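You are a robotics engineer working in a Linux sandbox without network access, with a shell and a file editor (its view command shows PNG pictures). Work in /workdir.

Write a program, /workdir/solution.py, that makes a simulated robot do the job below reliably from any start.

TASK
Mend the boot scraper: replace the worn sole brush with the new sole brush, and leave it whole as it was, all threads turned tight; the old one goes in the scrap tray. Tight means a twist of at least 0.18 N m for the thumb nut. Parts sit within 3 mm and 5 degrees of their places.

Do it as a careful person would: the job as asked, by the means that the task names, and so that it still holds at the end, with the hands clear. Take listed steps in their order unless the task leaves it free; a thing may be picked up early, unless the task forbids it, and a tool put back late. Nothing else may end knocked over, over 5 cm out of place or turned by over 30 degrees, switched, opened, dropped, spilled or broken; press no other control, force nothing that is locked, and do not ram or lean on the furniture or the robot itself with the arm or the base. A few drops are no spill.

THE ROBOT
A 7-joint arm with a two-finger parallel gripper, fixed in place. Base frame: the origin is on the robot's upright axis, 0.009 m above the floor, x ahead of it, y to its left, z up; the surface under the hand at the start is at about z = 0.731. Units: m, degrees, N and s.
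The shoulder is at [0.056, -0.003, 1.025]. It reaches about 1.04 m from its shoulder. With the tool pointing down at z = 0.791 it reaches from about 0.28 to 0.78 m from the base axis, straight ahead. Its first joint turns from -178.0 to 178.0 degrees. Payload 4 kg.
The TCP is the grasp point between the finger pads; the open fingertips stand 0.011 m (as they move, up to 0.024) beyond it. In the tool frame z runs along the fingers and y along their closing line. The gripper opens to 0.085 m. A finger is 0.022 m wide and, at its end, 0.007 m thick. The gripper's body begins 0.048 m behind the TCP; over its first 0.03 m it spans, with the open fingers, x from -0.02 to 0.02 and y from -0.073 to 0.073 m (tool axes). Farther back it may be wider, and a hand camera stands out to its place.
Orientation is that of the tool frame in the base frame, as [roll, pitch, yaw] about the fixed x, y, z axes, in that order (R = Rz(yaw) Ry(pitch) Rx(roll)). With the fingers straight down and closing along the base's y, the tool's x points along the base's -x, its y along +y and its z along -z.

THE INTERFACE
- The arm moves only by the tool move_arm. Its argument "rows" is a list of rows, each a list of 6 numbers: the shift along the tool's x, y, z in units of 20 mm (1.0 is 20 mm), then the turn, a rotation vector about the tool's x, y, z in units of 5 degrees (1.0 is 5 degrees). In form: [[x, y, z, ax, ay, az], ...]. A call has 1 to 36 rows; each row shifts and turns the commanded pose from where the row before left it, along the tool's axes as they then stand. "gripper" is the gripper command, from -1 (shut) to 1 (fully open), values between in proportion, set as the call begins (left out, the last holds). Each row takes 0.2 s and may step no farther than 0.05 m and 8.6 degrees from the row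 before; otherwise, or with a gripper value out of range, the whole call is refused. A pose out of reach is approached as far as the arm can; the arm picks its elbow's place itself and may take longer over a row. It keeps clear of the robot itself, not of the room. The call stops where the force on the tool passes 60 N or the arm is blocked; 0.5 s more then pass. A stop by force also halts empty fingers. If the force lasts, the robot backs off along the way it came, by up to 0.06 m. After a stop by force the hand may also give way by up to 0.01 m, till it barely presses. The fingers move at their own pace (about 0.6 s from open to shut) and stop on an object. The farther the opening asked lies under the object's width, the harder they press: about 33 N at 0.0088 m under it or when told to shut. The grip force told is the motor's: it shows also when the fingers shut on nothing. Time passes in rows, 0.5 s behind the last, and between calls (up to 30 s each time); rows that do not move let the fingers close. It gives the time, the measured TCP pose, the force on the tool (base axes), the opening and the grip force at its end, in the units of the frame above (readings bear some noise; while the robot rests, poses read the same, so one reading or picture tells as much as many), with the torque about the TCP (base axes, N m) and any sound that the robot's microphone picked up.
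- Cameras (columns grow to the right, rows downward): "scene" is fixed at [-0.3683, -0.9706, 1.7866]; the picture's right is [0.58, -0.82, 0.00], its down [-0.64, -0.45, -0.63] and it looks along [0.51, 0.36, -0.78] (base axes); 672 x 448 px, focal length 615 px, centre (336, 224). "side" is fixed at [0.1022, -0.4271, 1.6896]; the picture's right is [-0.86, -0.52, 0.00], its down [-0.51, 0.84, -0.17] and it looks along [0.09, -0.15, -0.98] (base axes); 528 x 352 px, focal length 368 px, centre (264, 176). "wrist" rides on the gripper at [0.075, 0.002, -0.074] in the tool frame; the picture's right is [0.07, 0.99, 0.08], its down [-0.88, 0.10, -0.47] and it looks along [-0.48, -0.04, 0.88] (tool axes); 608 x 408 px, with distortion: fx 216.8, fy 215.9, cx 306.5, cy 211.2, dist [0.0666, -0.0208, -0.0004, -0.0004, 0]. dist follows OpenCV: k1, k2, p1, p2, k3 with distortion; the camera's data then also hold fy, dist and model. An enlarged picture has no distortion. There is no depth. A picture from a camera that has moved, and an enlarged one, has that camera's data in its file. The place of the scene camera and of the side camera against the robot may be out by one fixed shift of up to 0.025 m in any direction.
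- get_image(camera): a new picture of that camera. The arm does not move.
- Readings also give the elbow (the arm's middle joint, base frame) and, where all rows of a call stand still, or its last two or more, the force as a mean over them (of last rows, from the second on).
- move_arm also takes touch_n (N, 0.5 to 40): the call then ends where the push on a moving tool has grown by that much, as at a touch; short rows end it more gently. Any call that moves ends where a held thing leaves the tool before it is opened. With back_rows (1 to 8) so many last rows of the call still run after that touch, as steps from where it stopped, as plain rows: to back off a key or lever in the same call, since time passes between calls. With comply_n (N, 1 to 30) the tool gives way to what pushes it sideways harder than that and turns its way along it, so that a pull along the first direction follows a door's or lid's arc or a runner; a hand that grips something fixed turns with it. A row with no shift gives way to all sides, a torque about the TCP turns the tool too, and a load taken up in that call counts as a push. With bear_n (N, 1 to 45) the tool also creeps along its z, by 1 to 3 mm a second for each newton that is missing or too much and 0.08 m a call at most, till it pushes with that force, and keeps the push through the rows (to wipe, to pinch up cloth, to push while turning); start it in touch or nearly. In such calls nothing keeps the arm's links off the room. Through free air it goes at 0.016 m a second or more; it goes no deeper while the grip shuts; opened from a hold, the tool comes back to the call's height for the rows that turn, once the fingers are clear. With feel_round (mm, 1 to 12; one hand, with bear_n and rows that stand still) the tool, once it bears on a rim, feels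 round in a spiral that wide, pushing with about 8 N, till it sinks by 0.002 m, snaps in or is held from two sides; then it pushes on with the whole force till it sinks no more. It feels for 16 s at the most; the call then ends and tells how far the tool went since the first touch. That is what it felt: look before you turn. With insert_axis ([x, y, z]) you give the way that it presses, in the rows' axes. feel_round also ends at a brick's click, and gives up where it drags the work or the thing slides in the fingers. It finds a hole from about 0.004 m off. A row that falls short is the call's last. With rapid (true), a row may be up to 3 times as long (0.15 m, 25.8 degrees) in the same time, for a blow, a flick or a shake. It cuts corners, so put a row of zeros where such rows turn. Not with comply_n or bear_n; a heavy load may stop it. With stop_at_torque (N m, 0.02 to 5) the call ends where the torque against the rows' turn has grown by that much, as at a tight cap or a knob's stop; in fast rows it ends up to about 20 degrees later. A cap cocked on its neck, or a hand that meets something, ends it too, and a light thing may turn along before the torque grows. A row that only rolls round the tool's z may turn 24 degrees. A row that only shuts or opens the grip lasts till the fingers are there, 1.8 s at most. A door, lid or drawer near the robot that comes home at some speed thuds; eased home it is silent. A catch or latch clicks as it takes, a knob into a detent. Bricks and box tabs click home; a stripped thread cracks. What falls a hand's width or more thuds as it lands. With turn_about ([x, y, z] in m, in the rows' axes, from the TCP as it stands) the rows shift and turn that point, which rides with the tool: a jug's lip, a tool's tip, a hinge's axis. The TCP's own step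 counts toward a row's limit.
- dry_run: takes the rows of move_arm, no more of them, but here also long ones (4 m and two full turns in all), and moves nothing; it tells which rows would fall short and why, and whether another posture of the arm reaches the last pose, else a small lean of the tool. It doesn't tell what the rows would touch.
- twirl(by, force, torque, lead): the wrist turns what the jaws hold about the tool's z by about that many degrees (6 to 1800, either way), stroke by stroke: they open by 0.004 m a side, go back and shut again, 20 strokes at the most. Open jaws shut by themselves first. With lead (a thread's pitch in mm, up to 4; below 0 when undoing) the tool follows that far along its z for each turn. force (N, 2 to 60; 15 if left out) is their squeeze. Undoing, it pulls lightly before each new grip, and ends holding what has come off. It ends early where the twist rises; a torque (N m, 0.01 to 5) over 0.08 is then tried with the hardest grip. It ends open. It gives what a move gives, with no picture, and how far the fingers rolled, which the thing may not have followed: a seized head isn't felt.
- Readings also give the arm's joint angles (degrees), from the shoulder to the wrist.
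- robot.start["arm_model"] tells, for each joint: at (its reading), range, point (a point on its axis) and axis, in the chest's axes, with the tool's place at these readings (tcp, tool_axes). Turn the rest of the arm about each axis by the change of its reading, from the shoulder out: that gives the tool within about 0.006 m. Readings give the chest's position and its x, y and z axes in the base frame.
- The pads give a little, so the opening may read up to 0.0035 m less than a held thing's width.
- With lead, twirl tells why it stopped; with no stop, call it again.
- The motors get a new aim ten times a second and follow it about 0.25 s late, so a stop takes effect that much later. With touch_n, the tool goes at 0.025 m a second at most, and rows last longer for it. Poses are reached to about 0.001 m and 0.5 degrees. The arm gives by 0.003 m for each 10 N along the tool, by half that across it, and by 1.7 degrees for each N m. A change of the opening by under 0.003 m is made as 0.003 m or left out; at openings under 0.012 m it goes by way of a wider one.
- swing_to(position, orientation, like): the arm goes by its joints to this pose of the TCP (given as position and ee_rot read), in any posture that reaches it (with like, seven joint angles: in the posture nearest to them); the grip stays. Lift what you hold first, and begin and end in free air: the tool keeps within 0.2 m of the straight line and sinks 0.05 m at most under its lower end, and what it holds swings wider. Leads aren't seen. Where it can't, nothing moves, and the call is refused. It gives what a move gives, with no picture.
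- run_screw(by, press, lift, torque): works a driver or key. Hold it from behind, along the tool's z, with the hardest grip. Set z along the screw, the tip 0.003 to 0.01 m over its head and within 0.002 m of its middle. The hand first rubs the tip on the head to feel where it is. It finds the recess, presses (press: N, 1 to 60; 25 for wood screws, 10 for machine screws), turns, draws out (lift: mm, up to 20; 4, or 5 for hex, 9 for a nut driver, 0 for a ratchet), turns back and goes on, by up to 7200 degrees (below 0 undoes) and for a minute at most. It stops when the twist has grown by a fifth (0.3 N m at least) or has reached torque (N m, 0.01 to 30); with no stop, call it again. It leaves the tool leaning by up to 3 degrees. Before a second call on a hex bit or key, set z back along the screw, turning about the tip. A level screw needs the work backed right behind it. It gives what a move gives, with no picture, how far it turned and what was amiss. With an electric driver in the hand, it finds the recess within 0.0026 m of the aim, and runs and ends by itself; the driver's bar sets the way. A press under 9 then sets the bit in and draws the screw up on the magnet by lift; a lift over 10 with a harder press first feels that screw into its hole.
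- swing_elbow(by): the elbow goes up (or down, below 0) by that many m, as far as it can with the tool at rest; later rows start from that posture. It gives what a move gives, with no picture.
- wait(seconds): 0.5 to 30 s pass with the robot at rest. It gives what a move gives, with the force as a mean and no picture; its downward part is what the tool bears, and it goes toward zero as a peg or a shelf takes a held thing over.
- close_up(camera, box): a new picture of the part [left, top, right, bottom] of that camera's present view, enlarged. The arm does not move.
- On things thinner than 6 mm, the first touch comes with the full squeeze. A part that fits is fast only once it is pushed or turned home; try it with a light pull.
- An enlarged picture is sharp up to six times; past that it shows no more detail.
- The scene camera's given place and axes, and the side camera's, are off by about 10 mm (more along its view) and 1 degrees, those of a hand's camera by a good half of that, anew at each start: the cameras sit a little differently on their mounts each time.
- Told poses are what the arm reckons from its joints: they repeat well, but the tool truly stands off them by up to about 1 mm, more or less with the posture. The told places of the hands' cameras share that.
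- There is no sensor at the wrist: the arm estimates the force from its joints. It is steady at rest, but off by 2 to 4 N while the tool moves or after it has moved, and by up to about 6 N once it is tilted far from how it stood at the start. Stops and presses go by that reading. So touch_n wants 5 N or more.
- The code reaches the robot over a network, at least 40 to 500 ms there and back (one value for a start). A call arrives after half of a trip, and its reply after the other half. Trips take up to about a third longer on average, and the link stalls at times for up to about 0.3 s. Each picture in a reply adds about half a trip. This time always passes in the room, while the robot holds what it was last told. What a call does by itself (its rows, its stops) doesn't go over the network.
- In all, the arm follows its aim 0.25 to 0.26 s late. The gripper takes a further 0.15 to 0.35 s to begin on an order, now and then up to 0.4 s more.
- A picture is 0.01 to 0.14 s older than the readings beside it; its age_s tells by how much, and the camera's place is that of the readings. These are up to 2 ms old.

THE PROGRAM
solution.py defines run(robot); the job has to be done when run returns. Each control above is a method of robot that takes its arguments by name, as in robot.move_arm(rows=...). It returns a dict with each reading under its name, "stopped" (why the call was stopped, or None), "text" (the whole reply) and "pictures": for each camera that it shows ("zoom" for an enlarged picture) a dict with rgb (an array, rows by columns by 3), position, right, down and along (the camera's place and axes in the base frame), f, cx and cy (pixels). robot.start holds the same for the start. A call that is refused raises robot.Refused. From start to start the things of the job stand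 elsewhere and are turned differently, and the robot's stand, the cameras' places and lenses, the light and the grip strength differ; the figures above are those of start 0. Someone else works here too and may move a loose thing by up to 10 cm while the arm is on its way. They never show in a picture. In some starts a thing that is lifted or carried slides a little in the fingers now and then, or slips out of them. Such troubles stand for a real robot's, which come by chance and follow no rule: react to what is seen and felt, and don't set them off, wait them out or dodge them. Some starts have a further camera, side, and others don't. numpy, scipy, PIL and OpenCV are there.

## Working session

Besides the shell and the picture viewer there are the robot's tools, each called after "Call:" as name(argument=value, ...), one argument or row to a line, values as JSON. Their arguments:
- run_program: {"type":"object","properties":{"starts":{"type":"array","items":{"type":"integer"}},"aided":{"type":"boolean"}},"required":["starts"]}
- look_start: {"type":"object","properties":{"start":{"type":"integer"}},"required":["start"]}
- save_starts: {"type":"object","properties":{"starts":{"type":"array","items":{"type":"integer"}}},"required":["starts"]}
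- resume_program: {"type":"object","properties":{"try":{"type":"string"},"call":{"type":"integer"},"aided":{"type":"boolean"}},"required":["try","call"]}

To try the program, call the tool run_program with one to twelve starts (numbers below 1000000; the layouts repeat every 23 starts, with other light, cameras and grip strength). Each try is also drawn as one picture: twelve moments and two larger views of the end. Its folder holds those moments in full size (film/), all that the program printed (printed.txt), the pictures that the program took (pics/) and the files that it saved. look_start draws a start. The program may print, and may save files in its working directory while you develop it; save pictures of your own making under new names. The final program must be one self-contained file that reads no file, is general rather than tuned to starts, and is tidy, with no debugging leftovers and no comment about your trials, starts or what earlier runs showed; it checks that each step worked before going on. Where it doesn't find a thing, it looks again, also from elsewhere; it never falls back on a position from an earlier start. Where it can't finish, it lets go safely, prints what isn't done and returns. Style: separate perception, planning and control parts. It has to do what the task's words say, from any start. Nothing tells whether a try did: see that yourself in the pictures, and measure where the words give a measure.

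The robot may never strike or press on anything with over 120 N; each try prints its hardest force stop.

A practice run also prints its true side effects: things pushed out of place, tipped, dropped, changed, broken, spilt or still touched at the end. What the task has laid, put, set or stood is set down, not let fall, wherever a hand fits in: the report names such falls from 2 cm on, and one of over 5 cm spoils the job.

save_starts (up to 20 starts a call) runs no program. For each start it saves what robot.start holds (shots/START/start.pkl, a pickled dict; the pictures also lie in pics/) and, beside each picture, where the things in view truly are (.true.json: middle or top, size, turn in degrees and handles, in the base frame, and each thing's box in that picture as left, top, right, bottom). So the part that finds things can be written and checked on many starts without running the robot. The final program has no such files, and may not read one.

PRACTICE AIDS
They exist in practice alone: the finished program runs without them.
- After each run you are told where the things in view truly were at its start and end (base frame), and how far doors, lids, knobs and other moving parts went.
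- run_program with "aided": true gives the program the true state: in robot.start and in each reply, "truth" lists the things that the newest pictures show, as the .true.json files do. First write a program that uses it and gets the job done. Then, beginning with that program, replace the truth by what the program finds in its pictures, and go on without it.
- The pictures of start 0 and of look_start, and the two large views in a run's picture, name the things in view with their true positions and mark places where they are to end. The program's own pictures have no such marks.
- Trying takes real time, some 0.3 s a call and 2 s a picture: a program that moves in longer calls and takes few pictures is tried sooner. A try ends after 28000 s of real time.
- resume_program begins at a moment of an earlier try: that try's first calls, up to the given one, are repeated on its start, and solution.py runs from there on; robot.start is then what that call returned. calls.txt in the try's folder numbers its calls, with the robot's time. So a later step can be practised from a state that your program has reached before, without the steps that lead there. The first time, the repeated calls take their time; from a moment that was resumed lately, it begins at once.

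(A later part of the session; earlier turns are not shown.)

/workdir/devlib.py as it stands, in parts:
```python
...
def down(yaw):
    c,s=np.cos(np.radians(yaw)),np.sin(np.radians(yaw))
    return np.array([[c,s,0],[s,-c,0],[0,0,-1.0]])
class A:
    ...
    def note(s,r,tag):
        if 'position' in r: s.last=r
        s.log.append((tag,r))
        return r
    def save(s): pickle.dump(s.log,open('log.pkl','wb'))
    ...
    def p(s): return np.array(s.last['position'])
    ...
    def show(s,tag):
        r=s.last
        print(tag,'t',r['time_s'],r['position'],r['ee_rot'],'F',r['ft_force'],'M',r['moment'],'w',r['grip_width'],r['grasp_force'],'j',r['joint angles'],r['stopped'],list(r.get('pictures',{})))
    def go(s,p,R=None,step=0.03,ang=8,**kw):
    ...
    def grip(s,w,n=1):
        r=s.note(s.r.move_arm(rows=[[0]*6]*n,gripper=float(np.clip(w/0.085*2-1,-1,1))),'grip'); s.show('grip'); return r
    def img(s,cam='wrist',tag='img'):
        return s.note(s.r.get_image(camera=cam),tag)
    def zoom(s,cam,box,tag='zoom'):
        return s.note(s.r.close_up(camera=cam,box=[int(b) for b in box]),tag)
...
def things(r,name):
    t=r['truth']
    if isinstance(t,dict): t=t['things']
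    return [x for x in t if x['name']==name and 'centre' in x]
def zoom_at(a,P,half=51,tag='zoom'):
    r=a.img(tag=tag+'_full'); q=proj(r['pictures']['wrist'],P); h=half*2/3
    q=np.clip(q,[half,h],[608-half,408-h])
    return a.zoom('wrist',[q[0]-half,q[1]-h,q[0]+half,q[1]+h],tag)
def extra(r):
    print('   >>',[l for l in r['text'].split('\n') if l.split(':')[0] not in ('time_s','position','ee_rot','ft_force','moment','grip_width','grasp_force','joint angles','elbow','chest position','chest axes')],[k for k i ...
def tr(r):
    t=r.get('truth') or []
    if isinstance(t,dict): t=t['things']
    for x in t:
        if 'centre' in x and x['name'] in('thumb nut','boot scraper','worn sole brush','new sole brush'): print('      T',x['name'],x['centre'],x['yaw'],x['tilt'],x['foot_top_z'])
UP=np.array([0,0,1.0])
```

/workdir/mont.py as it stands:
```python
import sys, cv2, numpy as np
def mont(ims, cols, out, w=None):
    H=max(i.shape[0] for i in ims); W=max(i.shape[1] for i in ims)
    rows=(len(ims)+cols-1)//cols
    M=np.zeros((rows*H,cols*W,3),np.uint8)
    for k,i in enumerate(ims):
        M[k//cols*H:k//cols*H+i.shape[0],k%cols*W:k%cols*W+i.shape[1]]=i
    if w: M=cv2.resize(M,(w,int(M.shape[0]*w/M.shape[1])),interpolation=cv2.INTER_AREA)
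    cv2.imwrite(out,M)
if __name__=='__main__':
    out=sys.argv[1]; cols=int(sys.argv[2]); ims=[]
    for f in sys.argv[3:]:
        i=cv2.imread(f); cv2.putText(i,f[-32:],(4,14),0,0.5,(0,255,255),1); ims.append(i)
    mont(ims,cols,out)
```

Call:
run_program(
  starts=[0],
  aided=true,
)

```text
start 0: the program ran to its end; ended at 465 s after 65 calls; force stops 0; side effects: none; picture: runs/004_start0/film.png
truly, at the start (base frame, m): boot scraper middle [0.25, -0.543, 0.779], turned -135.0 degrees; new sole brush middle [0.142, -0.757, 0.752], turned 45.0 degrees; thumb nut middle [0.179, -0.474, 0.766], turned -135.0 degrees; thumb nut middle [0.32, -0.612, 0.768], turned -117.0 degrees; worn sole brush middle [0.25, -0.543, 0.76], turned -135.0 degrees; scrap tray top [0.361, -0.362, 0.735], turned -131.0 degrees; scrap tray middle [0.361, -0.362, 0.745], turned -131.0 degrees; long stud middle [0.469, -0.134, 0.754], turned -146.0 degrees; short stud middle [0.506, -0.109, 0.752], turned -146.0 degrees
truly, at the end (base frame, m): boot scraper middle [0.25, -0.542, 0.779], turned -134.0 degrees; new sole brush middle [0.142, -0.757, 0.752], turned 45.0 degrees; thumb nut middle [0.221, -0.422, 0.749], turned 134.0 degrees; thumb nut middle [0.368, -0.57, 0.749], turned 150.0 degrees; worn sole brush middle [0.249, -0.542, 0.76], turned -134.0 degrees; scrap tray top [0.361, -0.362, 0.735], turned -131.0 degrees; leaflet middle [0.521, -0.729, 0.859], turned -119.0 degrees; scrap tray middle [0.361, -0.362, 0.745], turned -131.0 degrees; nozzle middle [0.036, -0.791, 0.77], turned -77.0 degrees
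.543, 0.779] -135.0 0 [0.731, 0.828]
      T new sole brush [0.142, -0.757, 0.752] 45.0 0 [0.731, 0.774]
      T thumb nut [0.222, -0.423, 0.749] 134.0 0 [0.739, 0.758]
      T thumb nut [0.319, -0.611, 0.809] -150.0 1 [0.8, 0.819]
      T worn sole brush [0.25, -0.543, 0.76] -135.0 0 [0.739, 0.781]
go [ 0.3695 -0.5696  0.8291] t 454.9 [0.3695, -0.5695, 0.8289] [-179.9, 0.0, 45.3] F [-1.3, 0.8, -0.8] M [-0.22, -0.13, 0.11] w 0.0268 32.5 j [-66.0, 58.2, -11.4, 53.1, 10.3, 69.5, 101.6] None []
      T boot scraper [0.25, -0.543, 0.779] -135.0 0 [0.731, 0.828]
      T new sole brush [0.142, -0.757, 0.752] 45.0 0 [0.731, 0.774]
      T thumb nut [0.222, -0.423, 0.749] 134.0 0 [0.739, 0.758]
      T thumb nut [0.368, -0.569, 0.81] 151.0 1 [0.8, 0.82]
      T worn sole brush [0.25, -0.543, 0.76] -135.0 0 [0.739, 0.781]
go [ 0.3695 -0.5696  0.759 ] t 459.9 [0.3695, -0.5693, 0.7827] [-179.9, 0.0, 44.9] F [-0.4, 0.7, 1.5] M [-0.12, -0.04, 0.01] w 0.0268 32.6 j [-65.9, 61.3, -11.0, 55.3, 10.7, 64.3, 100.8] stopped in row 18: the force on the tool changed by as much as was asked; the commanded pose now lies on the row's line, as far along as the tool got []
   >> ["joints allow a turn about the tool's z of: [310.0, -90.0]", "stopped in row 18: the force on the tool changed by as much as was asked; the commanded pose now lies on the row's line, as far along as the tool got"] ["joints allow a turn about the tool's z of", 'stopped in row 18']
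grip t 461.3 [0.3728, -0.5719, 0.7844] [-179.9, 0.0, 44.9] F [5.7, -4.9, 1.6] M [-0.07, 0.24, -0.04] w 0.044 0.0 j [-65.7, 61.7, -10.9, 54.1, 10.6, 65.1, 100.8] None []
   >> ['mean force: [3.46, -2.85, 1.47]', "joints allow a turn about the tool's z of: [310.0, -90.0]"] ['mean force', "joints allow a turn about the tool's z of"]
go [ 0.3728 -0.5719  0.8344] t 462.5 [0.3687, -0.5695, 0.8325] [180.0, 0.0, 45.0] F [-1.3, -0.9, 1.8] M [0.22, -0.24, 0.0] w 0.0452 0.0 j [-66.0, 57.9, -11.4, 53.0, 10.2, 69.9, 101.3] None []
      T boot scraper [0.25, -0.542, 0.779] -134.0 0 [0.731, 0.828]
      T new sole brush [0.142, -0.757, 0.752] 45.0 0 [0.731, 0.774]
      T thumb nut [0.221, -0.422, 0.749] 134.0 0 [0.739, 0.758]
      T thumb nut [0.368, -0.57, 0.749] 150.0 0 [0.739, 0.758]
      T worn sole brush [0.249, -0.542, 0.76] -134.0 0 [0.739, 0.781]
go [ 0.3687 -0.5695  0.9125] t 464.6 [0.3695, -0.5697, 0.9139] [180.0, 0.0, 45.0] F [-0.4, -0.3, 0.7] M [0.07, 0.05, 0.06] w 0.0452 0.1 j [-65.6, 54.2, -11.7, 45.7, 9.5, 80.8, 102.2] None []
```

```bash
cd /workdir; grep -v -e 'T new' -e 'T worn' -e 'T boot' runs/004_start0/printed.txt | cut -c1-420 | head -64; ls runs/004_start0/pics | grep zoom.png; python3 mont.py v/a.png 4 $(ls runs/004_start0/pics/*zoom.png | head -7) $(ls runs/004_start0/pics/*zoom.png | tail -1)
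```

```text
go [ 0.179 -0.474  0.926] t 4.1 [0.1789, -0.4744, 0.9263] [179.9, 0.0, -45.0] F [0.8, 0.5, 2.2] M [0.0, 0.15, 0.06] w 0.0472 0.1 j [-89.6, 32.5, -21.6, 87.8, 13.0, 62.2, 20.0] None []
go [ 0.179 -0.474  0.816] t 5.6 [0.1796, -0.4736, 0.8152] [179.9, 0.0, -45.2] F [1.3, -0.8, 0.5] M [0.13, 0.28, -0.01] w 0.0472 0.0 j [-86.9, 41.2, -17.4, 95.5, 16.2, 45.8, 17.0] None []
      T thumb nut [0.179, -0.474, 0.766] -135.0 0 [0.756, 0.776]
      T thumb nut [0.32, -0.612, 0.768] -117.0 0 [0.759, 0.778]
go [ 0.179 -0.474  0.785] t 8.3 [0.1782, -0.4738, 0.7857] [-179.8, 0.1, -44.9] F [1.5, -0.2, 0.1] M [-0.05, 0.26, 0.0] w 0.0472 0.0 j [-87.4, 44.4, -17.8, 96.3, 18.3, 42.3, 15.9] None []
go [ 0.179 -0.474  0.785] t 9.3 [0.1787, -0.4746, 0.7847] [-179.8, 0.1, -44.9] F [1.1, -0.3, 0.8] M [-0.09, 0.21, -0.03] w 0.0472 0.0 j [-87.3, 44.6, -17.7, 96.2, 18.3, 42.3, 15.8] None []
grip t 10.8 [0.1793, -0.4737, 0.7847] [180.0, 0.2, -44.8] F [3.0, 1.0, 0.5] M [-0.12, 0.13, -0.05] w 0.028 19.1 j [-87.0, 44.5, -17.5, 96.4, 18.4, 42.2, 15.5] None []
grip t 12.2 [0.1793, -0.4737, 0.7847] [179.9, 0.2, -44.8] F [3.3, 0.7, 0.6] M [0.03, 0.08, -0.1] w 0.028 19.3 j [-86.9, 44.4, -17.5, 96.4, 18.5, 42.1, 15.5] None []
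      T thumb nut [0.179, -0.474, 0.766] -134.0 0 [0.756, 0.776]
      T thumb nut [0.32, -0.612, 0.768] -117.0 0 [0.759, 0.778]
twirl t 74.2 [0.1804, -0.4742, 0.7871] [-179.0, -0.1, 135.0] F [1.5, 0.3, 0.4] M [-0.01, 0.15, 0.06] w 0.042 0.0 j [-103.4, 53.4, -48.3, 96.0, 49.3, 53.9, 170.3] None []
   >> ['mean force: [1.59, 0.33, 0.3]', 'fingers rolled: -720.0', 'strokes: 5'] ['mean force', 'fingers rolled', 'strokes']
      T thumb nut [0.179, -0.474, 0.768] -135.0 0 [0.759, 0.778]
      T thumb nut [0.32, -0.612, 0.768] -117.0 0 [0.759, 0.778]
twirl t 144.7 [0.1804, -0.4746, 0.7909] [-180.0, 0.3, 124.9] F [0.5, 0.4, 1.0] M [0.0, 0.11, 0.05] w 0.042 0.1 j [-100.6, 50.1, -41.3, 95.8, 41.2, 50.0, 166.9] None []
   >> ['mean force: [0.4, 0.46, 1.04]', 'fingers rolled: -710.0', 'strokes: 5'] ['mean force', 'fingers rolled', 'strokes']
      T thumb nut [0.179, -0.474, 0.771] -145.0 0 [0.761, 0.78]
      T thumb nut [0.32, -0.612, 0.768] -117.0 0 [0.759, 0.778]
twirl t 214.2 [0.1802, -0.4746, 0.7941] [-179.8, 0.2, 125.1] F [1.2, -0.6, 1.6] M [0.15, 0.19, 0.02] w 0.042 0.1 j [-100.4, 49.7, -41.2, 95.7, 40.9, 50.4, 167.3] None []
   >> ['mean force: [1.16, -0.54, 1.49]', 'fingers rolled: -720.0', 'strokes: 5'] ['mean force', 'fingers rolled', 'strokes']
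      T thumb nut [0.179, -0.474, 0.773] -146.0 0 [0.763, 0.783]
      T thumb nut [0.32, -0.612, 0.768] -117.0 0 [0.759, 0.778]
twirl t 249.7 [0.1804, -0.4738, 0.8006] [-179.5, 0.5, 125.2] F [1.0, -0.1, -0.5] M [-0.07, 0.1, -0.06] w 0.028 32.5 j [-101.2, 49.3, -42.7, 96.1, 41.8, 51.1, 166.4] it has come off its thread and is still held []
   >> ['fingers rolled: -360.0', 'strokes: 3', 'stopped: it has come off its thread and is still held'] ['fingers rolled', 'strokes']
      T thumb nut [0.18, -0.473, 0.779] -146.0 0 [0.769, 0.789]
      T thumb nut [0.32, -0.612, 0.768] -117.0 0 [0.759, 0.778]
      T thumb nut [0.18, -0.473, 0.779] -146.0 0 [0.77, 0.789]
      T thumb nut [0.32, -0.612, 0.768] -117.0 0 [0.759, 0.778]
go [ 0.1804 -0.4738  0.8306] t 252.9 [0.1802, -0.4739, 0.8311] [-179.5, 0.5, 125.2] F [0.2, -0.6, 0.4] M [0.03, 0.01, 0.01] w 0.028 33.0 j [-102.3, 46.7, -44.8, 94.7, 39.3, 54.8, 168.4] None []
      T thumb nut [0.18, -0.473, 0.809] -146.0 0 [0.8, 0.819]
      T thumb nut [0.32, -0.612, 0.768] -117.0 0 [0.759, 0.778]
go [ 0.2214 -0.4245  0.8311] t 257.0 [0.2218, -0.4245, 0.8305] [180.0, 0.0, 45.0] F [1.8, -1.5, 0.4] M [0.2, 0.24, 0.0] w 0.028 32.6 j [-85.0, 37.5, -23.8, 101.6, 20.3, 45.1, 96.1] None []
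      T thumb nut [0.221, -0.424, 0.81] 134.0 0 [0.8, 0.819]
      T thumb nut [0.32, -0.612, 0.768] -117.0 0 [0.759, 0.778]
go [ 0.2214 -0.4245  0.759 ] t 262.2 [0.2222, -0.4237, 0.782] [179.9, 0.0, 45.2] F [0.4, -0.3, 0.3] M [0.09, 0.1, 0.09] w 0.028 33.0 j [-83.1, 42.3, -21.0, 103.9, 23.0, 38.0, 94.0] stopped in row 18: the force on the tool changed by as much as was asked; the commanded pose now lies on the row's line, as far along as the tool got []
   >> ["joints allow a turn about the tool's z of: [350.0, -120.0]", "stopped in row 18: the force on the tool changed by as much as was asked; the commanded pose now lies on the row's line, as far along as the tool got"] ["joints allow a turn about the tool's z of", 'stopped in row 18']
grip t 263.6 [0.218, -0.4198, 0.7795] [-180.0, -0.1, 45.2] F [-4.7, 6.0, -2.4] M [-0.13, 0.01, 0.25] w 0.0436 0.0 j [-83.5, 42.3, -20.9, 104.8, 23.2, 37.2, 94.1] None []
   >> ['mean force: [-3.1, 3.96, -1.25]', "joints allow a turn about the tool's z of: [350.0, -120.0]"] ['mean force', "joints allow a turn about the tool's z of"]
go [ 0.218  -0.4198  0.8295] t 264.7 [0.2215, -0.4245, 0.8321] [179.8, 0.0, 45.1] F [1.7, -0.4, 0.5] M [0.08, 0.2, 0.05] w 0.0448 0.1 j [-85.1, 37.2, -23.8, 101.7, 20.1, 45.1, 96.4] None []
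      T thumb nut [0.222, -0.423, 0.749] 134.0 0 [0.739, 0.758]
      T thumb nut [0.32, -0.612, 0.768] -117.0 0 [0.759, 0.778]
go [ 0.2215 -0.4245  0.9121] t 267.0 [0.222, -0.4244, 0.9122] [179.8, 0.0, 45.2] F [-2.7, 0.5, -0.3] M [-0.03, -0.39, 0.01] w 0.0448 0.2 j [-87.3, 30.2, -26.9, 96.1, 15.7, 57.2, 100.2] None []
go [ 0.32  -0.612  0.928] t 270.1 [0.3196, -0.6125, 0.9267] [-179.9, 0.4, -45.1] F [1.1, 0.9, 0.0] M [-0.16, 0.19, 0.05] w 0.048 0.1 j [-67.5, 57.2, -1.3, 35.8, 1.2, 87.4, 21.6] None []
go [ 0.32  -0.612  0.818] t 271.7 [0.3195, -0.6127, 0.8179] [-180.0, -0.1, -45.0] F [-0.3, -0.6, 0.7] M [0.13, 0.03, 0.06] w 0.048 0.1 j [-67.6, 60.9, -1.2, 48.0, 1.1, 71.0, 21.7] None []
      T thumb nut [0.222, -0.423, 0.749] 134.0 0 [0.739, 0.758]
      T thumb nut [0.32, -0.612, 0.768] -117.0 0 [0.759, 0.778]
go [ 0.32  -0.612  0.787] t 274.6 [0.3203, -0.6116, 0.7875] [-180.0, -0.1, -45.0] F [-0.3, -0.2, 0.2] M [-0.02, -0.08, 0.11] w 0.048 0.0 j [-67.5, 62.8, -1.1, 49.8, 1.0, 67.3, 21.6] None []
go [ 0.32  -0.612  0.787] t 275.5 [0.3195, -0.6121, 0.7866] [-180.0, -0.1, -45.0] F [-0.7, 0.0, 0.0] M [-0.08, -0.17, 0.11] w 0.048 0.0 j [-67.6, 62.8, -1.1, 49.8, 1.0, 67.3, 21.7] None []
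grip t 277.9 [0.3201, -0.6118, 0.7867] [179.9, -0.1, -45.0] F [-0.9, -0.3, 0.7] M [-0.09, -0.14, 0.12] w 0.0272 19.0 j [-67.5, 62.8, -1.1, 49.9, 1.0, 67.2, 21.6] None []
grip t 279.2 [0.3201, -0.6118, 0.7867] [-180.0, -0.1, -45.0] F [-0.9, -0.1, 0.8] M [-0.07, -0.16, 0.12] w 0.0272 19.0 j [-67.5, 62.8, -1.1, 49.9, 1.0, 67.2, 21.6] None []
      T thumb nut [0.222, -0.423, 0.749] 134.0 0 [0.739, 0.758]
      T thumb nut [0.32, -0.612, 0.768] -117.0 0 [0.759, 0.778]
twirl t 341.7 [0.3208, -0.6124, 0.7894] [-179.6, 0.3, 104.5] F [0.5, 0.5, 0.0] M [-0.08, 0.04, 0.01] w 0.0412 0.0 j [-75.4, 65.0, -24.8, 49.2, 24.4, 69.6, 160.0] None []
   >> ['mean force: [0.39, 0.44, -0.04]', 'fingers rolled: -690.0', 'strokes: 5'] ['mean force', 'fingers rolled', 'strokes']
      T thumb nut [0.222, -0.423, 0.749] 134.0 0 [0.739, 0.758]
      T thumb nut [0.32, -0.612, 0.771] -150.0 0 [0.761, 0.78]
twirl t 412.8 [0.3204, -0.6117, 0.7921] [179.9, 0.7, 104.7] F [-0.4, -0.2, -0.4] M [0.1, -0.01, 0.0] w 0.0412 0.2 j [-75.4, 64.1, -23.5, 50.3, 22.6, 68.5, 160.9] None []
   >> ['mean force: [-0.44, -0.18, -0.33]', 'fingers rolled: -720.0', 'strokes: 5'] ['mean force', 'fingers rolled', 'strokes']
      T thumb nut [0.222, -0.423, 0.749] 134.0 0 [0.739, 0.758]
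      T thumb nut [0.32, -0.612, 0.773] -150.0 0 [0.763, 0.783]
twirl t 448.1 [0.3202, -0.6122, 0.7982] [179.7, 0.4, 104.4] F [-1.1, -1.8, 1.0] M [0.3, -0.17, -0.05] w 0.0268 33.3 j [-75.3, 63.9, -23.3, 49.3, 22.0, 69.8, 161.2] it has come off its thread and is still held []
   >> ['fingers rolled: -360.0', 'strokes: 3', 'stopped: it has come off its thread and is still held'] ['fingers rolled', 'strokes']
      T thumb nut [0.222, -0.423, 0.749] 134.0 0 [0.739, 0.758]
      T thumb nut [0.32, -0.612, 0.779] -150.0 1 [0.769, 0.789]
005_zoom.png
012_zoom.png
026_zoom.png
029_zoom.png
030_zoom.png
033_zoom.png
039_zoom.png
044_zoom.png
051_zoom.png
062_zoom.png
065_zoom.png
066_zoom.png
069_zoom.png
074_zoom.png
076_zoom.png
```

View /workdir/v/a.png

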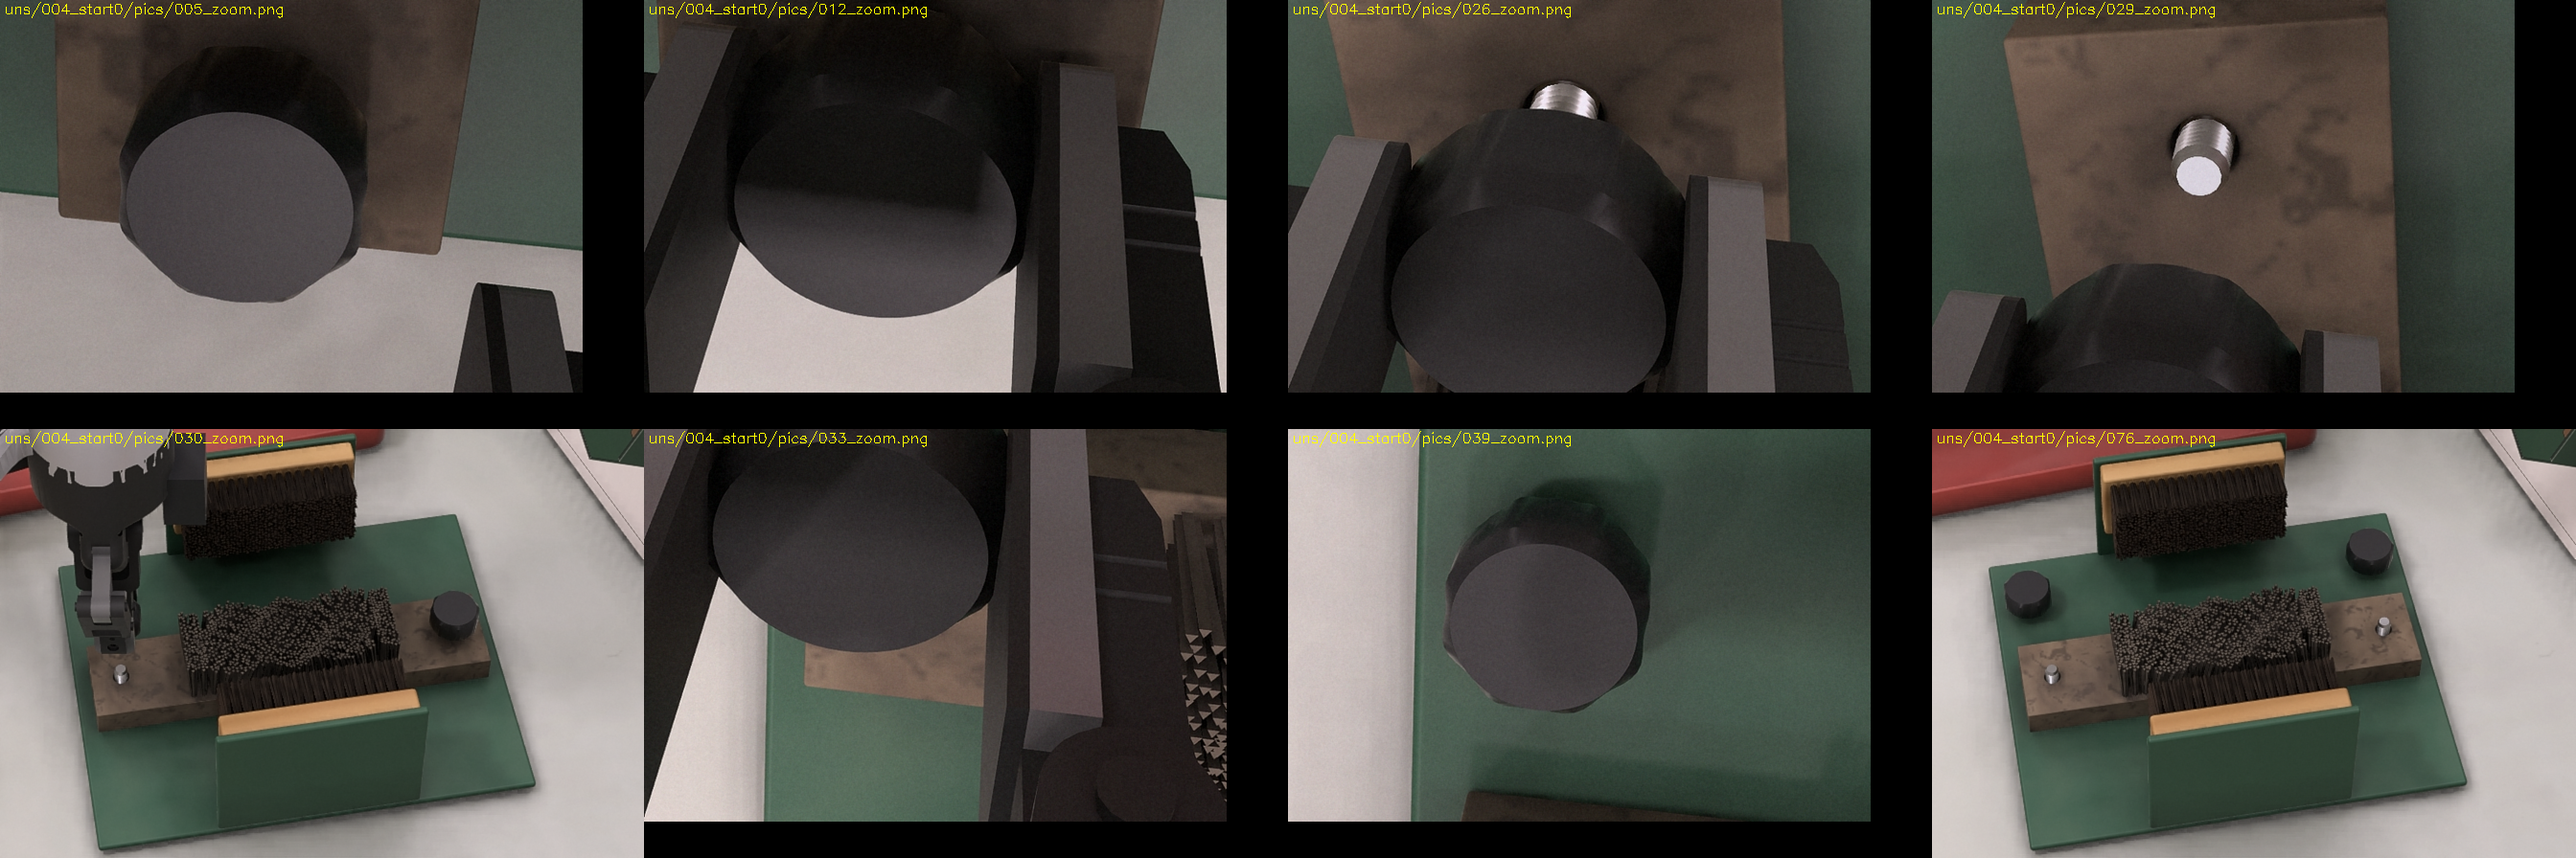

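```bash
cd /workdir; tail -3 runs/004_start0/calls.txt; cat >> devlib.py <<'E'
def lean(yaw,t): return down(yaw)@Rot.from_euler('y',t,degrees=True).as_matrix()
E
cat > e3.py <<'E'
def run(robot):
    a=A(robot)
    try:
        r=a.img('scene'); tr(r); st=r
        sc=things(st,'boot scraper')[0]; c=np.array(sc['centre']); z0=sc['foot_top_z'][0]; c[2]=z0
        yaw=sc['yaw']+90
        u=np.array([np.cos(np.radians(yaw)),np.sin(np.radians(yaw)),0]); v=np.cross(UP,u)
        R=lean(yaw,25)
        a.go(c+0.2*UP-0.07*u,R,gripper=0.6)
        for i in range(3):
            a.note(robot.wait(seconds=0.5),'w'); a.show('wait')
        for d in ([0.025,0,0],[0.025,0,0],[-0.025,0,0],[-0.025,0,0],[0,0.025,0],[0,-0.025,0],[0,0,0.5],[0,0,-0.5]):
            a.note(robot.move_arm(rows=[d+[0,0,0]]),'m'); a.show(str(d))
            a.note(robot.wait(seconds=1),'w'); a.show('   wait')
        a.img()
        tip=c-0.066*u+(0.008+0.007)*UP
        G=tip-0.0215*R[:,2]
        a.go(G+0.06*UP,R); a.img()
        a.go(G,R,step=0.005,touch_n=7); a.img(); a.zoom('scene',[265,200,445,320])
        a.grip(0.0); a.grip(0.0,3); tr(a.img())
        a.go(a.p+0.035*UP,step=0.003,touch_n=12); tr(a.img()); a.zoom('scene',[265,200,445,320])
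        a.note(robot.wait(seconds=3),'w'); a.show('   wait')
        for sg in (-1,1): tr(zoom_at(a,c+sg*0.099*u+0.06*UP))
        a.go(a.p+0.08*UP); tr(a.img())
        for sg in (-1,1): tr(zoom_at(a,c+sg*0.099*u+0.03*UP))
        t=things(st,'scrap tray'); print(t)
        tc=np.array([0.361,-0.362,0.735]); ty=-41
        tu=np.array([np.cos(np.radians(ty)),np.sin(np.radians(ty)),0]); R2=lean(ty,25)
        G2=tc-0.066*tu+0.007*UP-0.0215*R2[:,2]
        a.go(np.r_[G2[:2],a.p[2]],R2); tr(a.img())
        a.go(G2+0.02*UP,R2)
        a.go(G2-0.005*UP,R2,step=0.002,touch_n=6); tr(a.img()); a.zoom('scene',[230,140,410,260])
        a.grip(0.06); extra(a.last)
        a.go(a.p+0.12*UP); tr(a.img())
        a.go(G+0.12*UP,R)
        for sg in (-1,1): tr(zoom_at(a,c+sg*0.099*u+0.03*UP))
        a.go(G+0.04*UP,R)
        for sg in (-1,1): tr(zoom_at(a,c+sg*0.099*u+0.03*UP))
        a.zoom('scene',[265,200,445,320])
    finally:
        a.save()
E
cat devlib.py e3.py > solution.py
```

```text
63 463.1 s close_up
64 464.6 s move_arm
65 464.8 s close_up
```

Call:
resume_program(
  try="runs/004_start0",
  call=64,
  aided=true,
)

```text
start 0: the program ran to its end; ended at 536 s after 64 calls; force stops 0; side effects: none; picture: runs/005_start0/film.png
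truly, at the start (base frame, m): boot scraper middle [0.25, -0.543, 0.779], turned -135.0 degrees; new sole brush middle [0.142, -0.757, 0.752], turned 45.0 degrees; thumb nut middle [0.179, -0.474, 0.766], turned -135.0 degrees; thumb nut middle [0.32, -0.612, 0.768], turned -117.0 degrees; worn sole brush middle [0.25, -0.543, 0.76], turned -135.0 degrees; scrap tray top [0.361, -0.362, 0.735], turned -131.0 degrees; scrap tray middle [0.361, -0.362, 0.745], turned -131.0 degrees; long stud middle [0.469, -0.134, 0.754], turned -146.0 degrees; short stud middle [0.506, -0.109, 0.752], turned -146.0 degrees
truly, at the end (base frame, m): boot scraper middle [0.25, -0.542, 0.779], turned -134.0 degrees; new sole brush middle [0.142, -0.757, 0.752], turned 45.0 degrees; thumb nut middle [0.221, -0.422, 0.749], turned 134.0 degrees; thumb nut middle [0.368, -0.57, 0.749], turned 150.0 degrees; worn sole brush middle [0.361, -0.362, 0.756], turned -132.0 degrees; scrap tray middle [0.361, -0.362, 0.745], turned -131.0 degrees; nozzle middle [0.036, -0.791, 0.77], turned -77.0 degrees; leaflet middle [0.521, -0.729, 0.859], turned -119.0 degrees; drip cup middle [-0.072, -0.797, 0.739], turned -125.0 degrees
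, -0.04, 0.27] w 0.0604 0.0 j [-79.4, 42.6, -30.0, 139.2, -28.5, -25.3, 48.1] None []
   >> ['mean force: [-0.96, -0.59, -0.09]', "joints allow a turn about the tool's z of: [280.0, -240.0]"] ['mean force', "joints allow a turn about the tool's z of"]
go [ 0.3054 -0.3134  0.883 ] t 527.7 [0.3059, -0.3138, 0.8823] [180.0, -24.9, -41.2] F [0.2, -0.3, 0.3] M [0.1, 0.07, 0.09] w 0.0604 0.0 j [-62.5, 15.1, -6.2, 133.6, -33.6, 8.8, 47.9] None []
      T boot scraper [0.25, -0.542, 0.779] -134.0 0 [0.731, 0.828]
      T new sole brush [0.142, -0.757, 0.752] 45.0 0 [0.731, 0.774]
      T thumb nut [0.221, -0.422, 0.749] 134.0 0 [0.739, 0.758]
      T thumb nut [0.368, -0.57, 0.749] 150.0 0 [0.739, 0.758]
      T worn sole brush [0.361, -0.362, 0.756] -132.0 0 [0.735, 0.778]
go [ 0.196  -0.4898  0.8855] t 531.0 [0.1971, -0.4892, 0.887] [179.9, -25.0, -43.6] F [-0.1, -1.3, 0.9] M [0.25, 0.11, 0.12] w 0.0604 0.0 j [-87.8, 27.0, -5.1, 110.9, -31.7, 26.1, 66.7] None []
      T boot scraper [0.25, -0.542, 0.779] -134.0 0 [0.731, 0.828]
      T new sole brush [0.142, -0.757, 0.752] 45.0 0 [0.731, 0.774]
      T thumb nut [0.221, -0.422, 0.749] 134.0 0 [0.739, 0.758]
      T thumb nut [0.368, -0.57, 0.749] 150.0 0 [0.739, 0.758]
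      T worn sole brush [0.361, -0.362, 0.756] -132.0 0 [0.735, 0.778]
      T boot scraper [0.25, -0.542, 0.779] -134.0 0 [0.731, 0.828]
      T new sole brush [0.142, -0.757, 0.752] 45.0 0 [0.731, 0.774]
      T thumb nut [0.221, -0.422, 0.749] 134.0 0 [0.739, 0.758]
      T thumb nut [0.368, -0.57, 0.749] 150.0 0 [0.739, 0.758]
      T worn sole brush [0.361, -0.362, 0.756] -132.0 0 [0.735, 0.778]
go [ 0.196  -0.4898  0.8055] t 533.9 [0.1956, -0.4905, 0.8053] [179.9, -24.8, -44.2] F [-0.5, -0.8, 0.1] M [0.19, -0.05, 0.29] w 0.0604 0.1 j [-94.1, 37.9, -14.3, 114.3, -36.8, 11.6, 75.1] None []
      T boot scraper [0.25, -0.542, 0.779] -134.0 0 [0.731, 0.828]
      T new sole brush [0.142, -0.757, 0.752] 45.0 0 [0.731, 0.774]
      T thumb nut [0.221, -0.422, 0.749] 134.0 0 [0.739, 0.758]
      T thumb nut [0.368, -0.57, 0.749] 150.0 0 [0.739, 0.758]
      T worn sole brush [0.361, -0.362, 0.756] -132.0 0 [0.735, 0.778]
      T boot scraper [0.25, -0.542, 0.779] -134.0 0 [0.731, 0.828]
      T new sole brush [0.142, -0.757, 0.752] 45.0 0 [0.731, 0.774]
      T thumb nut [0.221, -0.422, 0.749] 134.0 0 [0.739, 0.758]
      T thumb nut [0.368, -0.57, 0.749] 150.0 0 [0.739, 0.758]
      T worn sole brush [0.361, -0.362, 0.756] -132.0 0 [0.735, 0.778]
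```

```bash
cd /workdir; D=$(ls -d runs/* | tail -1); grep -v -e 'T new' -e 'T thumb' $D/printed.txt | sed 's/ j \[[^]]*\]//' | cut -c1-220 | head -42; python3 mont.py v/a.png 4 $(ls $D/pics/*zoom.png)
```

```text
      T boot scraper [0.25, -0.542, 0.779] -134.0 0 [0.731, 0.828]
      T worn sole brush [0.249, -0.542, 0.76] -134.0 0 [0.739, 0.781]
go [ 0.1996 -0.4934  0.931 ] t 468.2 [0.1989, -0.4937, 0.93] [-179.8, -25.0, -44.2] F [-1.0, 0.1, -0.9] M [0.04, -0.27, 0.07] w 0.0684 0.0 None []
wait t 469.5 [0.199, -0.4937, 0.9301] [-179.9, -25.0, -44.2] F [-1.0, 0.3, -0.6] M [0.04, -0.28, 0.07] w 0.0684 0.0 None []
wait t 470.7 [0.199, -0.4937, 0.9301] [-179.9, -25.0, -44.2] F [-1.0, 0.0, -0.5] M [0.08, -0.27, 0.07] w 0.0684 0.1 None []
wait t 472.0 [0.199, -0.4937, 0.9301] [-179.9, -25.0, -44.2] F [-1.1, 0.1, -0.7] M [0.06, -0.29, 0.07] w 0.0684 0.1 None []
[0.025, 0, 0] t 472.9 [0.1996, -0.4945, 0.9301] [-179.9, -25.0, -44.1] F [-0.7, -0.3, -0.9] M [0.09, -0.15, 0.09] w 0.0684 0.0 None []
   wait t 474.7 [0.1996, -0.4944, 0.93] [-179.9, -25.0, -44.2] F [-0.7, -0.1, -0.9] M [0.07, -0.16, 0.09] w 0.0684 0.1 None []
[0.025, 0, 0] t 475.6 [0.1996, -0.4944, 0.93] [-179.9, -25.0, -44.2] F [-0.6, -0.1, -0.9] M [0.06, -0.16, 0.07] w 0.0684 0.0 None []
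   wait t 477.4 [0.1996, -0.4944, 0.93] [-179.9, -25.0, -44.2] F [-0.8, -0.1, -0.8] M [0.07, -0.17, 0.09] w 0.0684 0.0 None []
[-0.025, 0, 0] t 478.3 [0.1996, -0.4944, 0.93] [-179.9, -25.0, -44.2] F [-0.6, -0.2, -1.0] M [0.07, -0.16, 0.08] w 0.0684 0.0 None []
   wait t 480.1 [0.1996, -0.4944, 0.93] [-179.9, -25.0, -44.2] F [-0.6, -0.1, -0.9] M [0.07, -0.16, 0.08] w 0.0684 0.0 None []
[-0.025, 0, 0] t 481.0 [0.199, -0.4938, 0.9301] [-179.9, -25.0, -44.2] F [-1.0, -0.3, -0.5] M [0.13, -0.19, 0.13] w 0.0684 0.0 None []
   wait t 482.8 [0.1993, -0.494, 0.9299] [-179.9, -25.0, -44.2] F [-1.0, -0.4, -0.6] M [0.12, -0.19, 0.12] w 0.0684 0.1 None []
[0, 0.025, 0] t 483.7 [0.1993, -0.4941, 0.9299] [-179.9, -25.0, -44.2] F [-1.1, -0.3, -0.2] M [0.11, -0.21, 0.12] w 0.0684 0.1 None []
   wait t 485.5 [0.1993, -0.494, 0.9299] [-179.9, -25.0, -44.2] F [-1.0, -0.1, -0.3] M [0.09, -0.18, 0.12] w 0.0684 0.0 None []
[0, -0.025, 0] t 486.4 [0.1993, -0.494, 0.9299] [-179.9, -25.0, -44.2] F [-1.2, -0.2, -0.5] M [0.1, -0.21, 0.13] w 0.0684 0.0 None []
   wait t 488.2 [0.1993, -0.494, 0.9299] [-179.9, -25.0, -44.2] F [-1.1, -0.3, -0.5] M [0.11, -0.21, 0.13] w 0.0684 0.0 None []
[0, 0, 0.5] t 489.1 [0.2021, -0.4967, 0.9205] [-179.9, -25.0, -44.1] F [-0.3, -0.9, 0.4] M [0.14, 0.03, 0.27] w 0.0684 0.1 None []
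   wait t 490.9 [0.202, -0.4968, 0.9207] [-179.9, -25.0, -44.2] F [-0.4, -1.2, 0.4] M [0.16, 0.02, 0.28] w 0.0684 0.0 None []
[0, 0, -0.5] t 491.8 [0.1992, -0.4941, 0.9304] [-179.9, -25.1, -44.2] F [-1.0, 0.0, -0.7] M [-0.02, -0.08, 0.04] w 0.0684 0.0 None []
   wait t 493.6 [0.1993, -0.4942, 0.9301] [-179.9, -25.0, -44.2] F [-0.8, 0.1, -0.7] M [-0.02, -0.07, 0.02] w 0.0684 0.0 None []
go [ 0.196  -0.4898  0.8255] t 495.5 [0.1952, -0.4892, 0.8252] [-179.9, -25.0, -44.2] F [0.3, -0.1, -1.4] M [-0.13, 0.06, 0.12] w 0.0684 0.1 None []
go [ 0.196  -0.4898  0.7655] t 499.0 [0.1967, -0.4903, 0.7667] [-179.9, -24.9, -43.7] F [-0.2, -0.5, 1.0] M [0.17, 0.09, 0.21] w 0.0684 0.0 None []
grip t 501.7 [0.1967, -0.4904, 0.7671] [179.7, -24.9, -43.6] F [-0.7, -0.3, 3.5] M [0.18, -0.05, 0.21] w 0.0504 33.2 None []
grip t 503.0 [0.1966, -0.4904, 0.7671] [179.7, -25.0, -43.7] F [-0.2, 0.4, 4.8] M [0.17, 0.15, 0.1] w 0.0504 32.7 None []
      T boot scraper [0.25, -0.542, 0.779] -134.0 0 [0.731, 0.828]
      T worn sole brush [0.25, -0.542, 0.76] -134.0 0 [0.739, 0.781]
go [ 0.1966 -0.4904  0.8021] t 506.6 [0.1968, -0.4899, 0.8009] [179.6, -24.7, -43.6] F [-2.0, -2.2, -1.9] M [0.35, -0.13, 0.25] w 0.0504 32.9 None []
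      T boot scraper [0.25, -0.542, 0.779] -134.0 0 [0.731, 0.828]
      T worn sole brush [0.25, -0.542, 0.794] -134.0 0 [0.772, 0.816]
   wait t 511.1 [0.1969, -0.4899, 0.8008] [179.7, -24.7, -43.6] F [-1.9, -2.2, -1.8] M [0.38, -0.12, 0.25] w 0.0504 32.5 None []
      T boot scraper [0.25, -0.542, 0.779] -134.0 0 [0.731, 0.828]
      T worn sole brush [0.25, -0.541, 0.794] -134.0 0 [0.772, 0.815]
      T boot scraper [0.25, -0.542, 0.779] -134.0 0 [0.731, 0.828]
      T worn sole brush [0.25, -0.541, 0.794] -134.0 0 [0.772, 0.815]
go [ 0.1969 -0.4899  0.8808] t 513.9 [0.1961, -0.4894, 0.8816] [179.7, -24.7, -43.6] F [0.8, -1.0, -1.8] M [0.17, 0.11, 0.07] w 0.0504 32.3 None []
      T boot scraper [0.25, -0.542, 0.779] -134.0 0 [0.731, 0.828]
      T worn sole brush [0.25, -0.541, 0.874] -134.0 0 [0.852, 0.896]
      T boot scraper [0.25, -0.542, 0.779] -134.0 0 [0.731, 0.828]
      T worn sole brush [0.249, -0.541, 0.873] -134.0 0 [0.851, 0.895]
      T boot scraper [0.25, -0.542, 0.779] -134.0 0 [0.731, 0.828]
```

View /workdir/v/a.png

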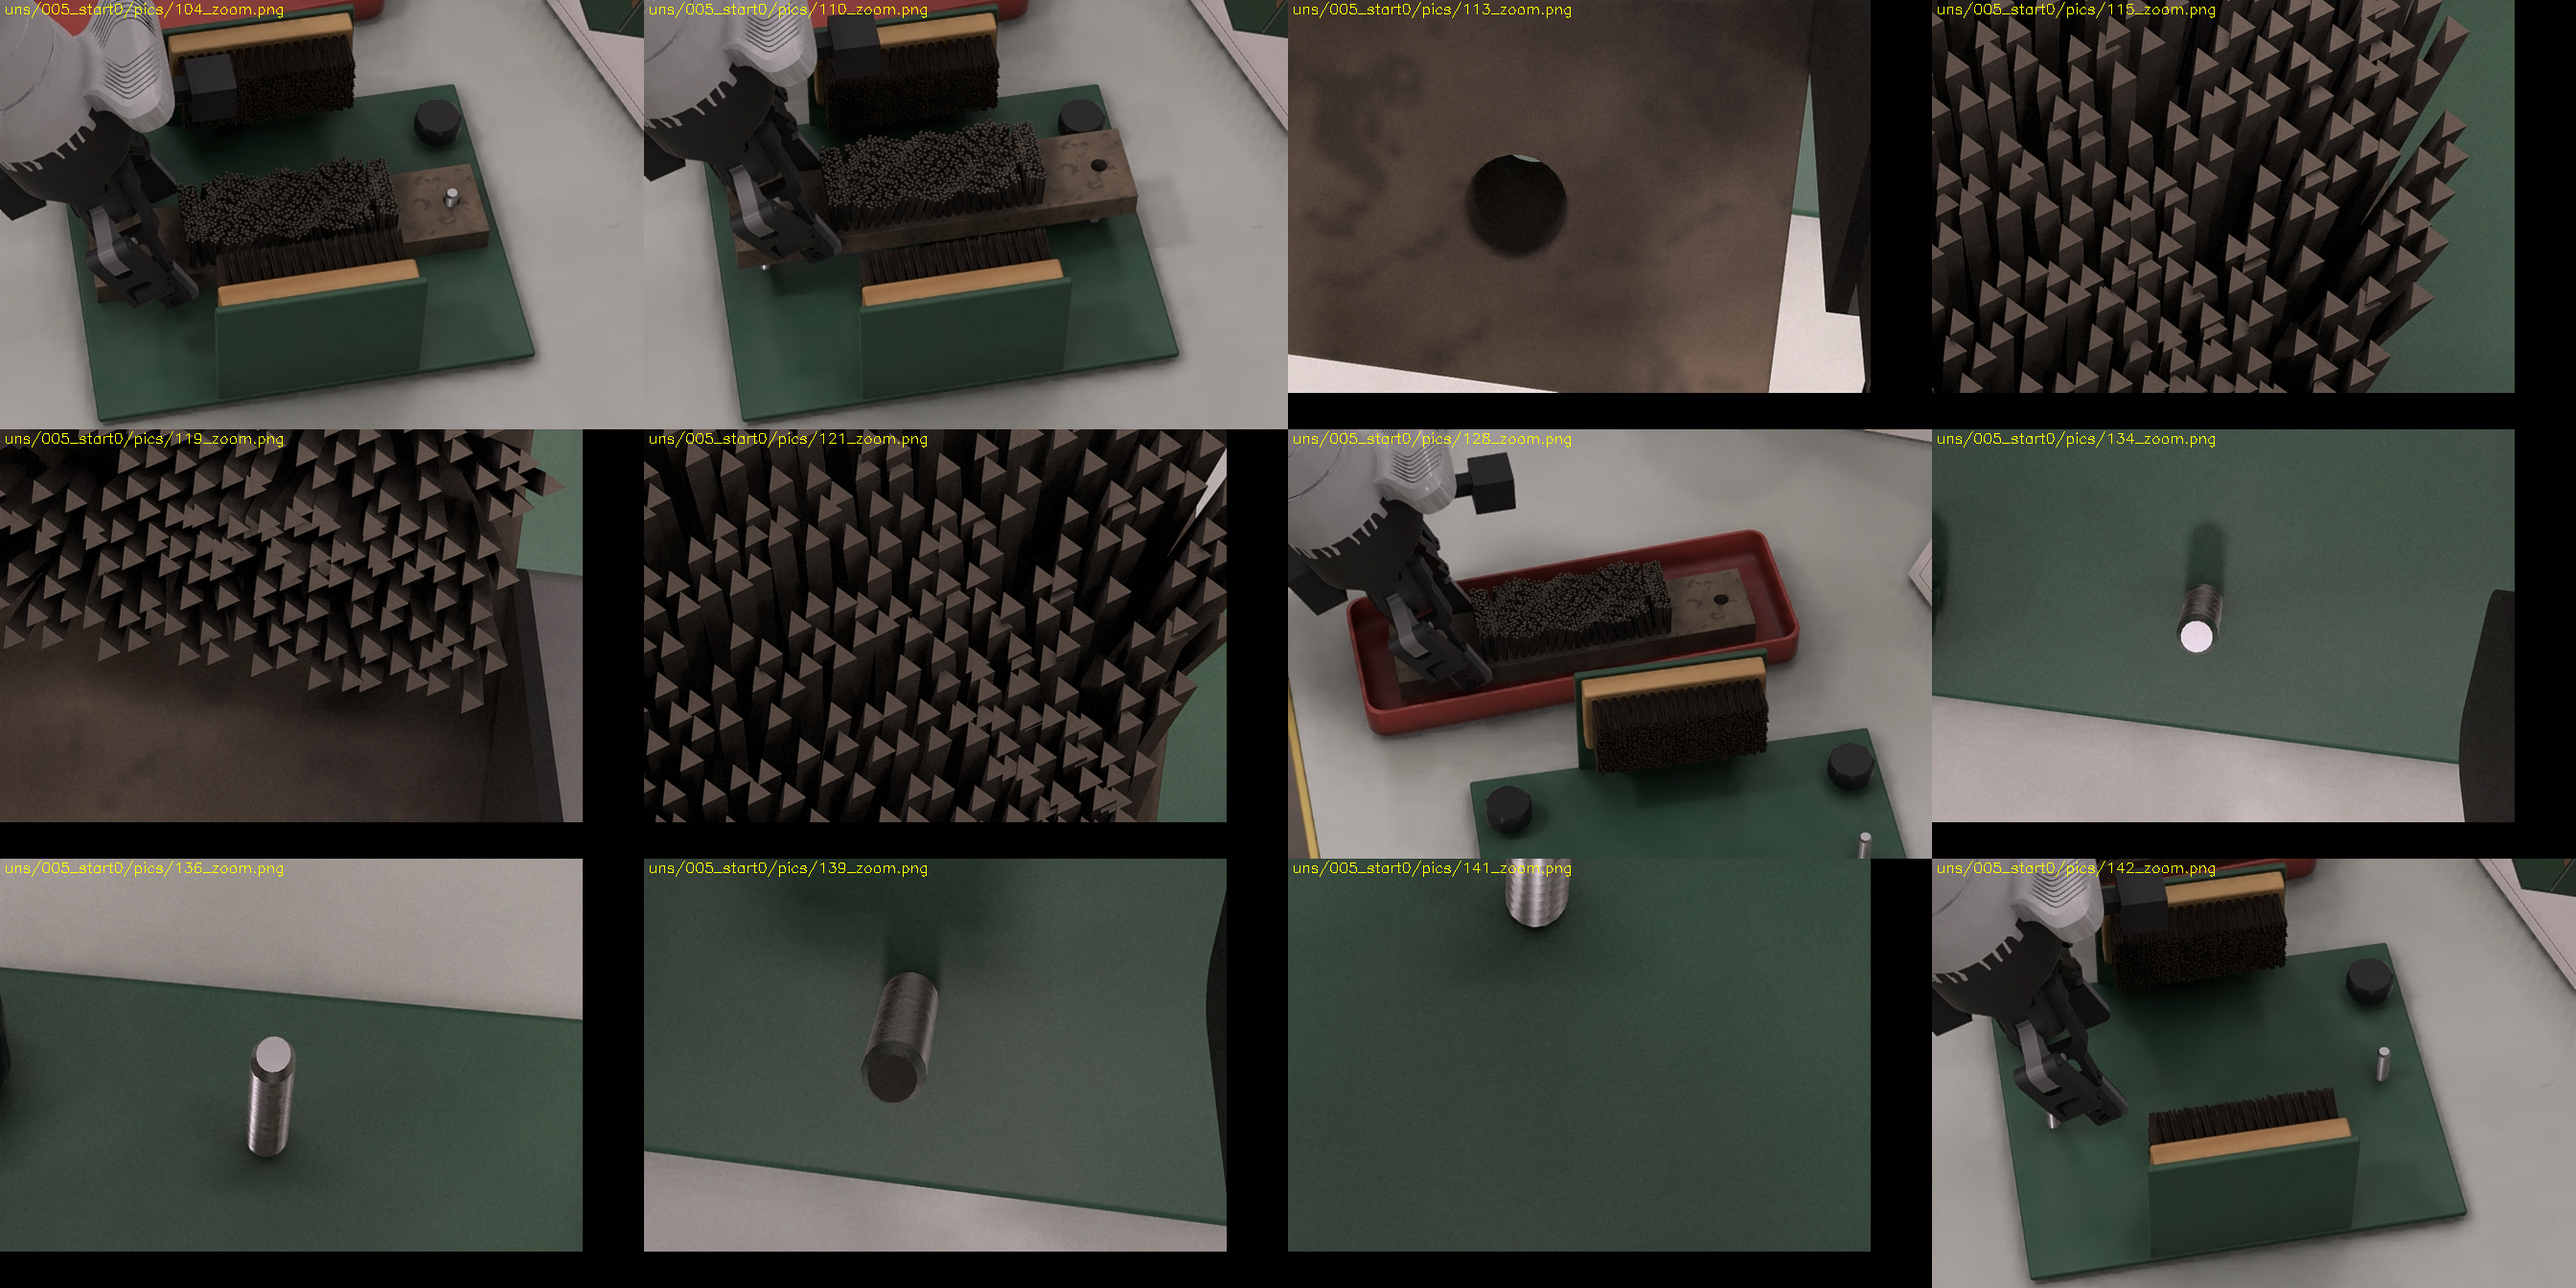

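```bash
cd /workdir; cat > e4.py <<'E'
import time
def run(robot):
    a=A(robot); T0=time.time()
    def nut(tag):
        r=a.img(); 
        print('     ',tag,'wall',round(time.time()-T0,1),[(x['centre'],x['yaw'],x['tilt'],x['foot_top_z']) for x in things(r,'thumb nut')][:1],[(x['centre'],x['yaw']) for x in things(r,'boot scraper')])
    def mv(rows,tag,**kw):
        r=a.note(robot.move_arm(rows=rows,**kw),tag); a.show(tag); extra(r); return r
    try:
        st=a.img('scene')
        n=np.array([0.2213,-0.4224,0.7583]); S=np.array([0.1785,-0.4737,0.765]); R=down(-44)
        a.go(n+0.15*UP,R,gripper=0.0)
        a.go(n+0.04*UP,R); a.go(n+0.011*UP,R,step=0.005,touch_n=7)
        a.grip(0.0); nut('gripped')
        a.go(a.p+0.036*UP,R); nut('lifted')
        R=down(100)
        a.go(np.r_[S[:2],a.p[2]],R); a.go(np.r_[S[:2],a.p[2]],R); nut('above')
        a.go(a.p-0.02*UP,R,step=0.001,touch_n=6); nut('touch')
        mv([[0]*6]*3,'bear',bear_n=5); nut('bear')
        for i in range(4):
            mv([[0,0,0,0,0,2]]*7,'turn',bear_n=5,stop_at_torque=0.4); nut('turn')
        mv([[0,0,-0.025,0,0,0]]*8,'pull',touch_n=9); nut('pull')
        mv([[0]*6]*3,'bear',bear_n=2); nut('bear')
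        for i in range(3):
            r=a.note(robot.twirl(by=1800,lead=1.2,force=20,torque=0.3),'twirl'); a.show('twirl'); extra(r); nut('twirl')
            if r['stopped']: break
        r=a.note(robot.twirl(by=90,lead=1.2,force=20,torque=0.3),'twirl'); a.show('twirl'); extra(r); nut('twirl')
        a.grip(0.0); a.grip(0.0,3)
        for i in range(8):
            mv([[0,0,0,0,0,0.2],[0]*6,[0]*6,[0]*6],'1deg'); nut('1deg')
    finally:
        a.save()
E
cat devlib.py e4.py > solution.py; echo "print('.'*3000)" >/dev/null
```

```text
(no output)
```

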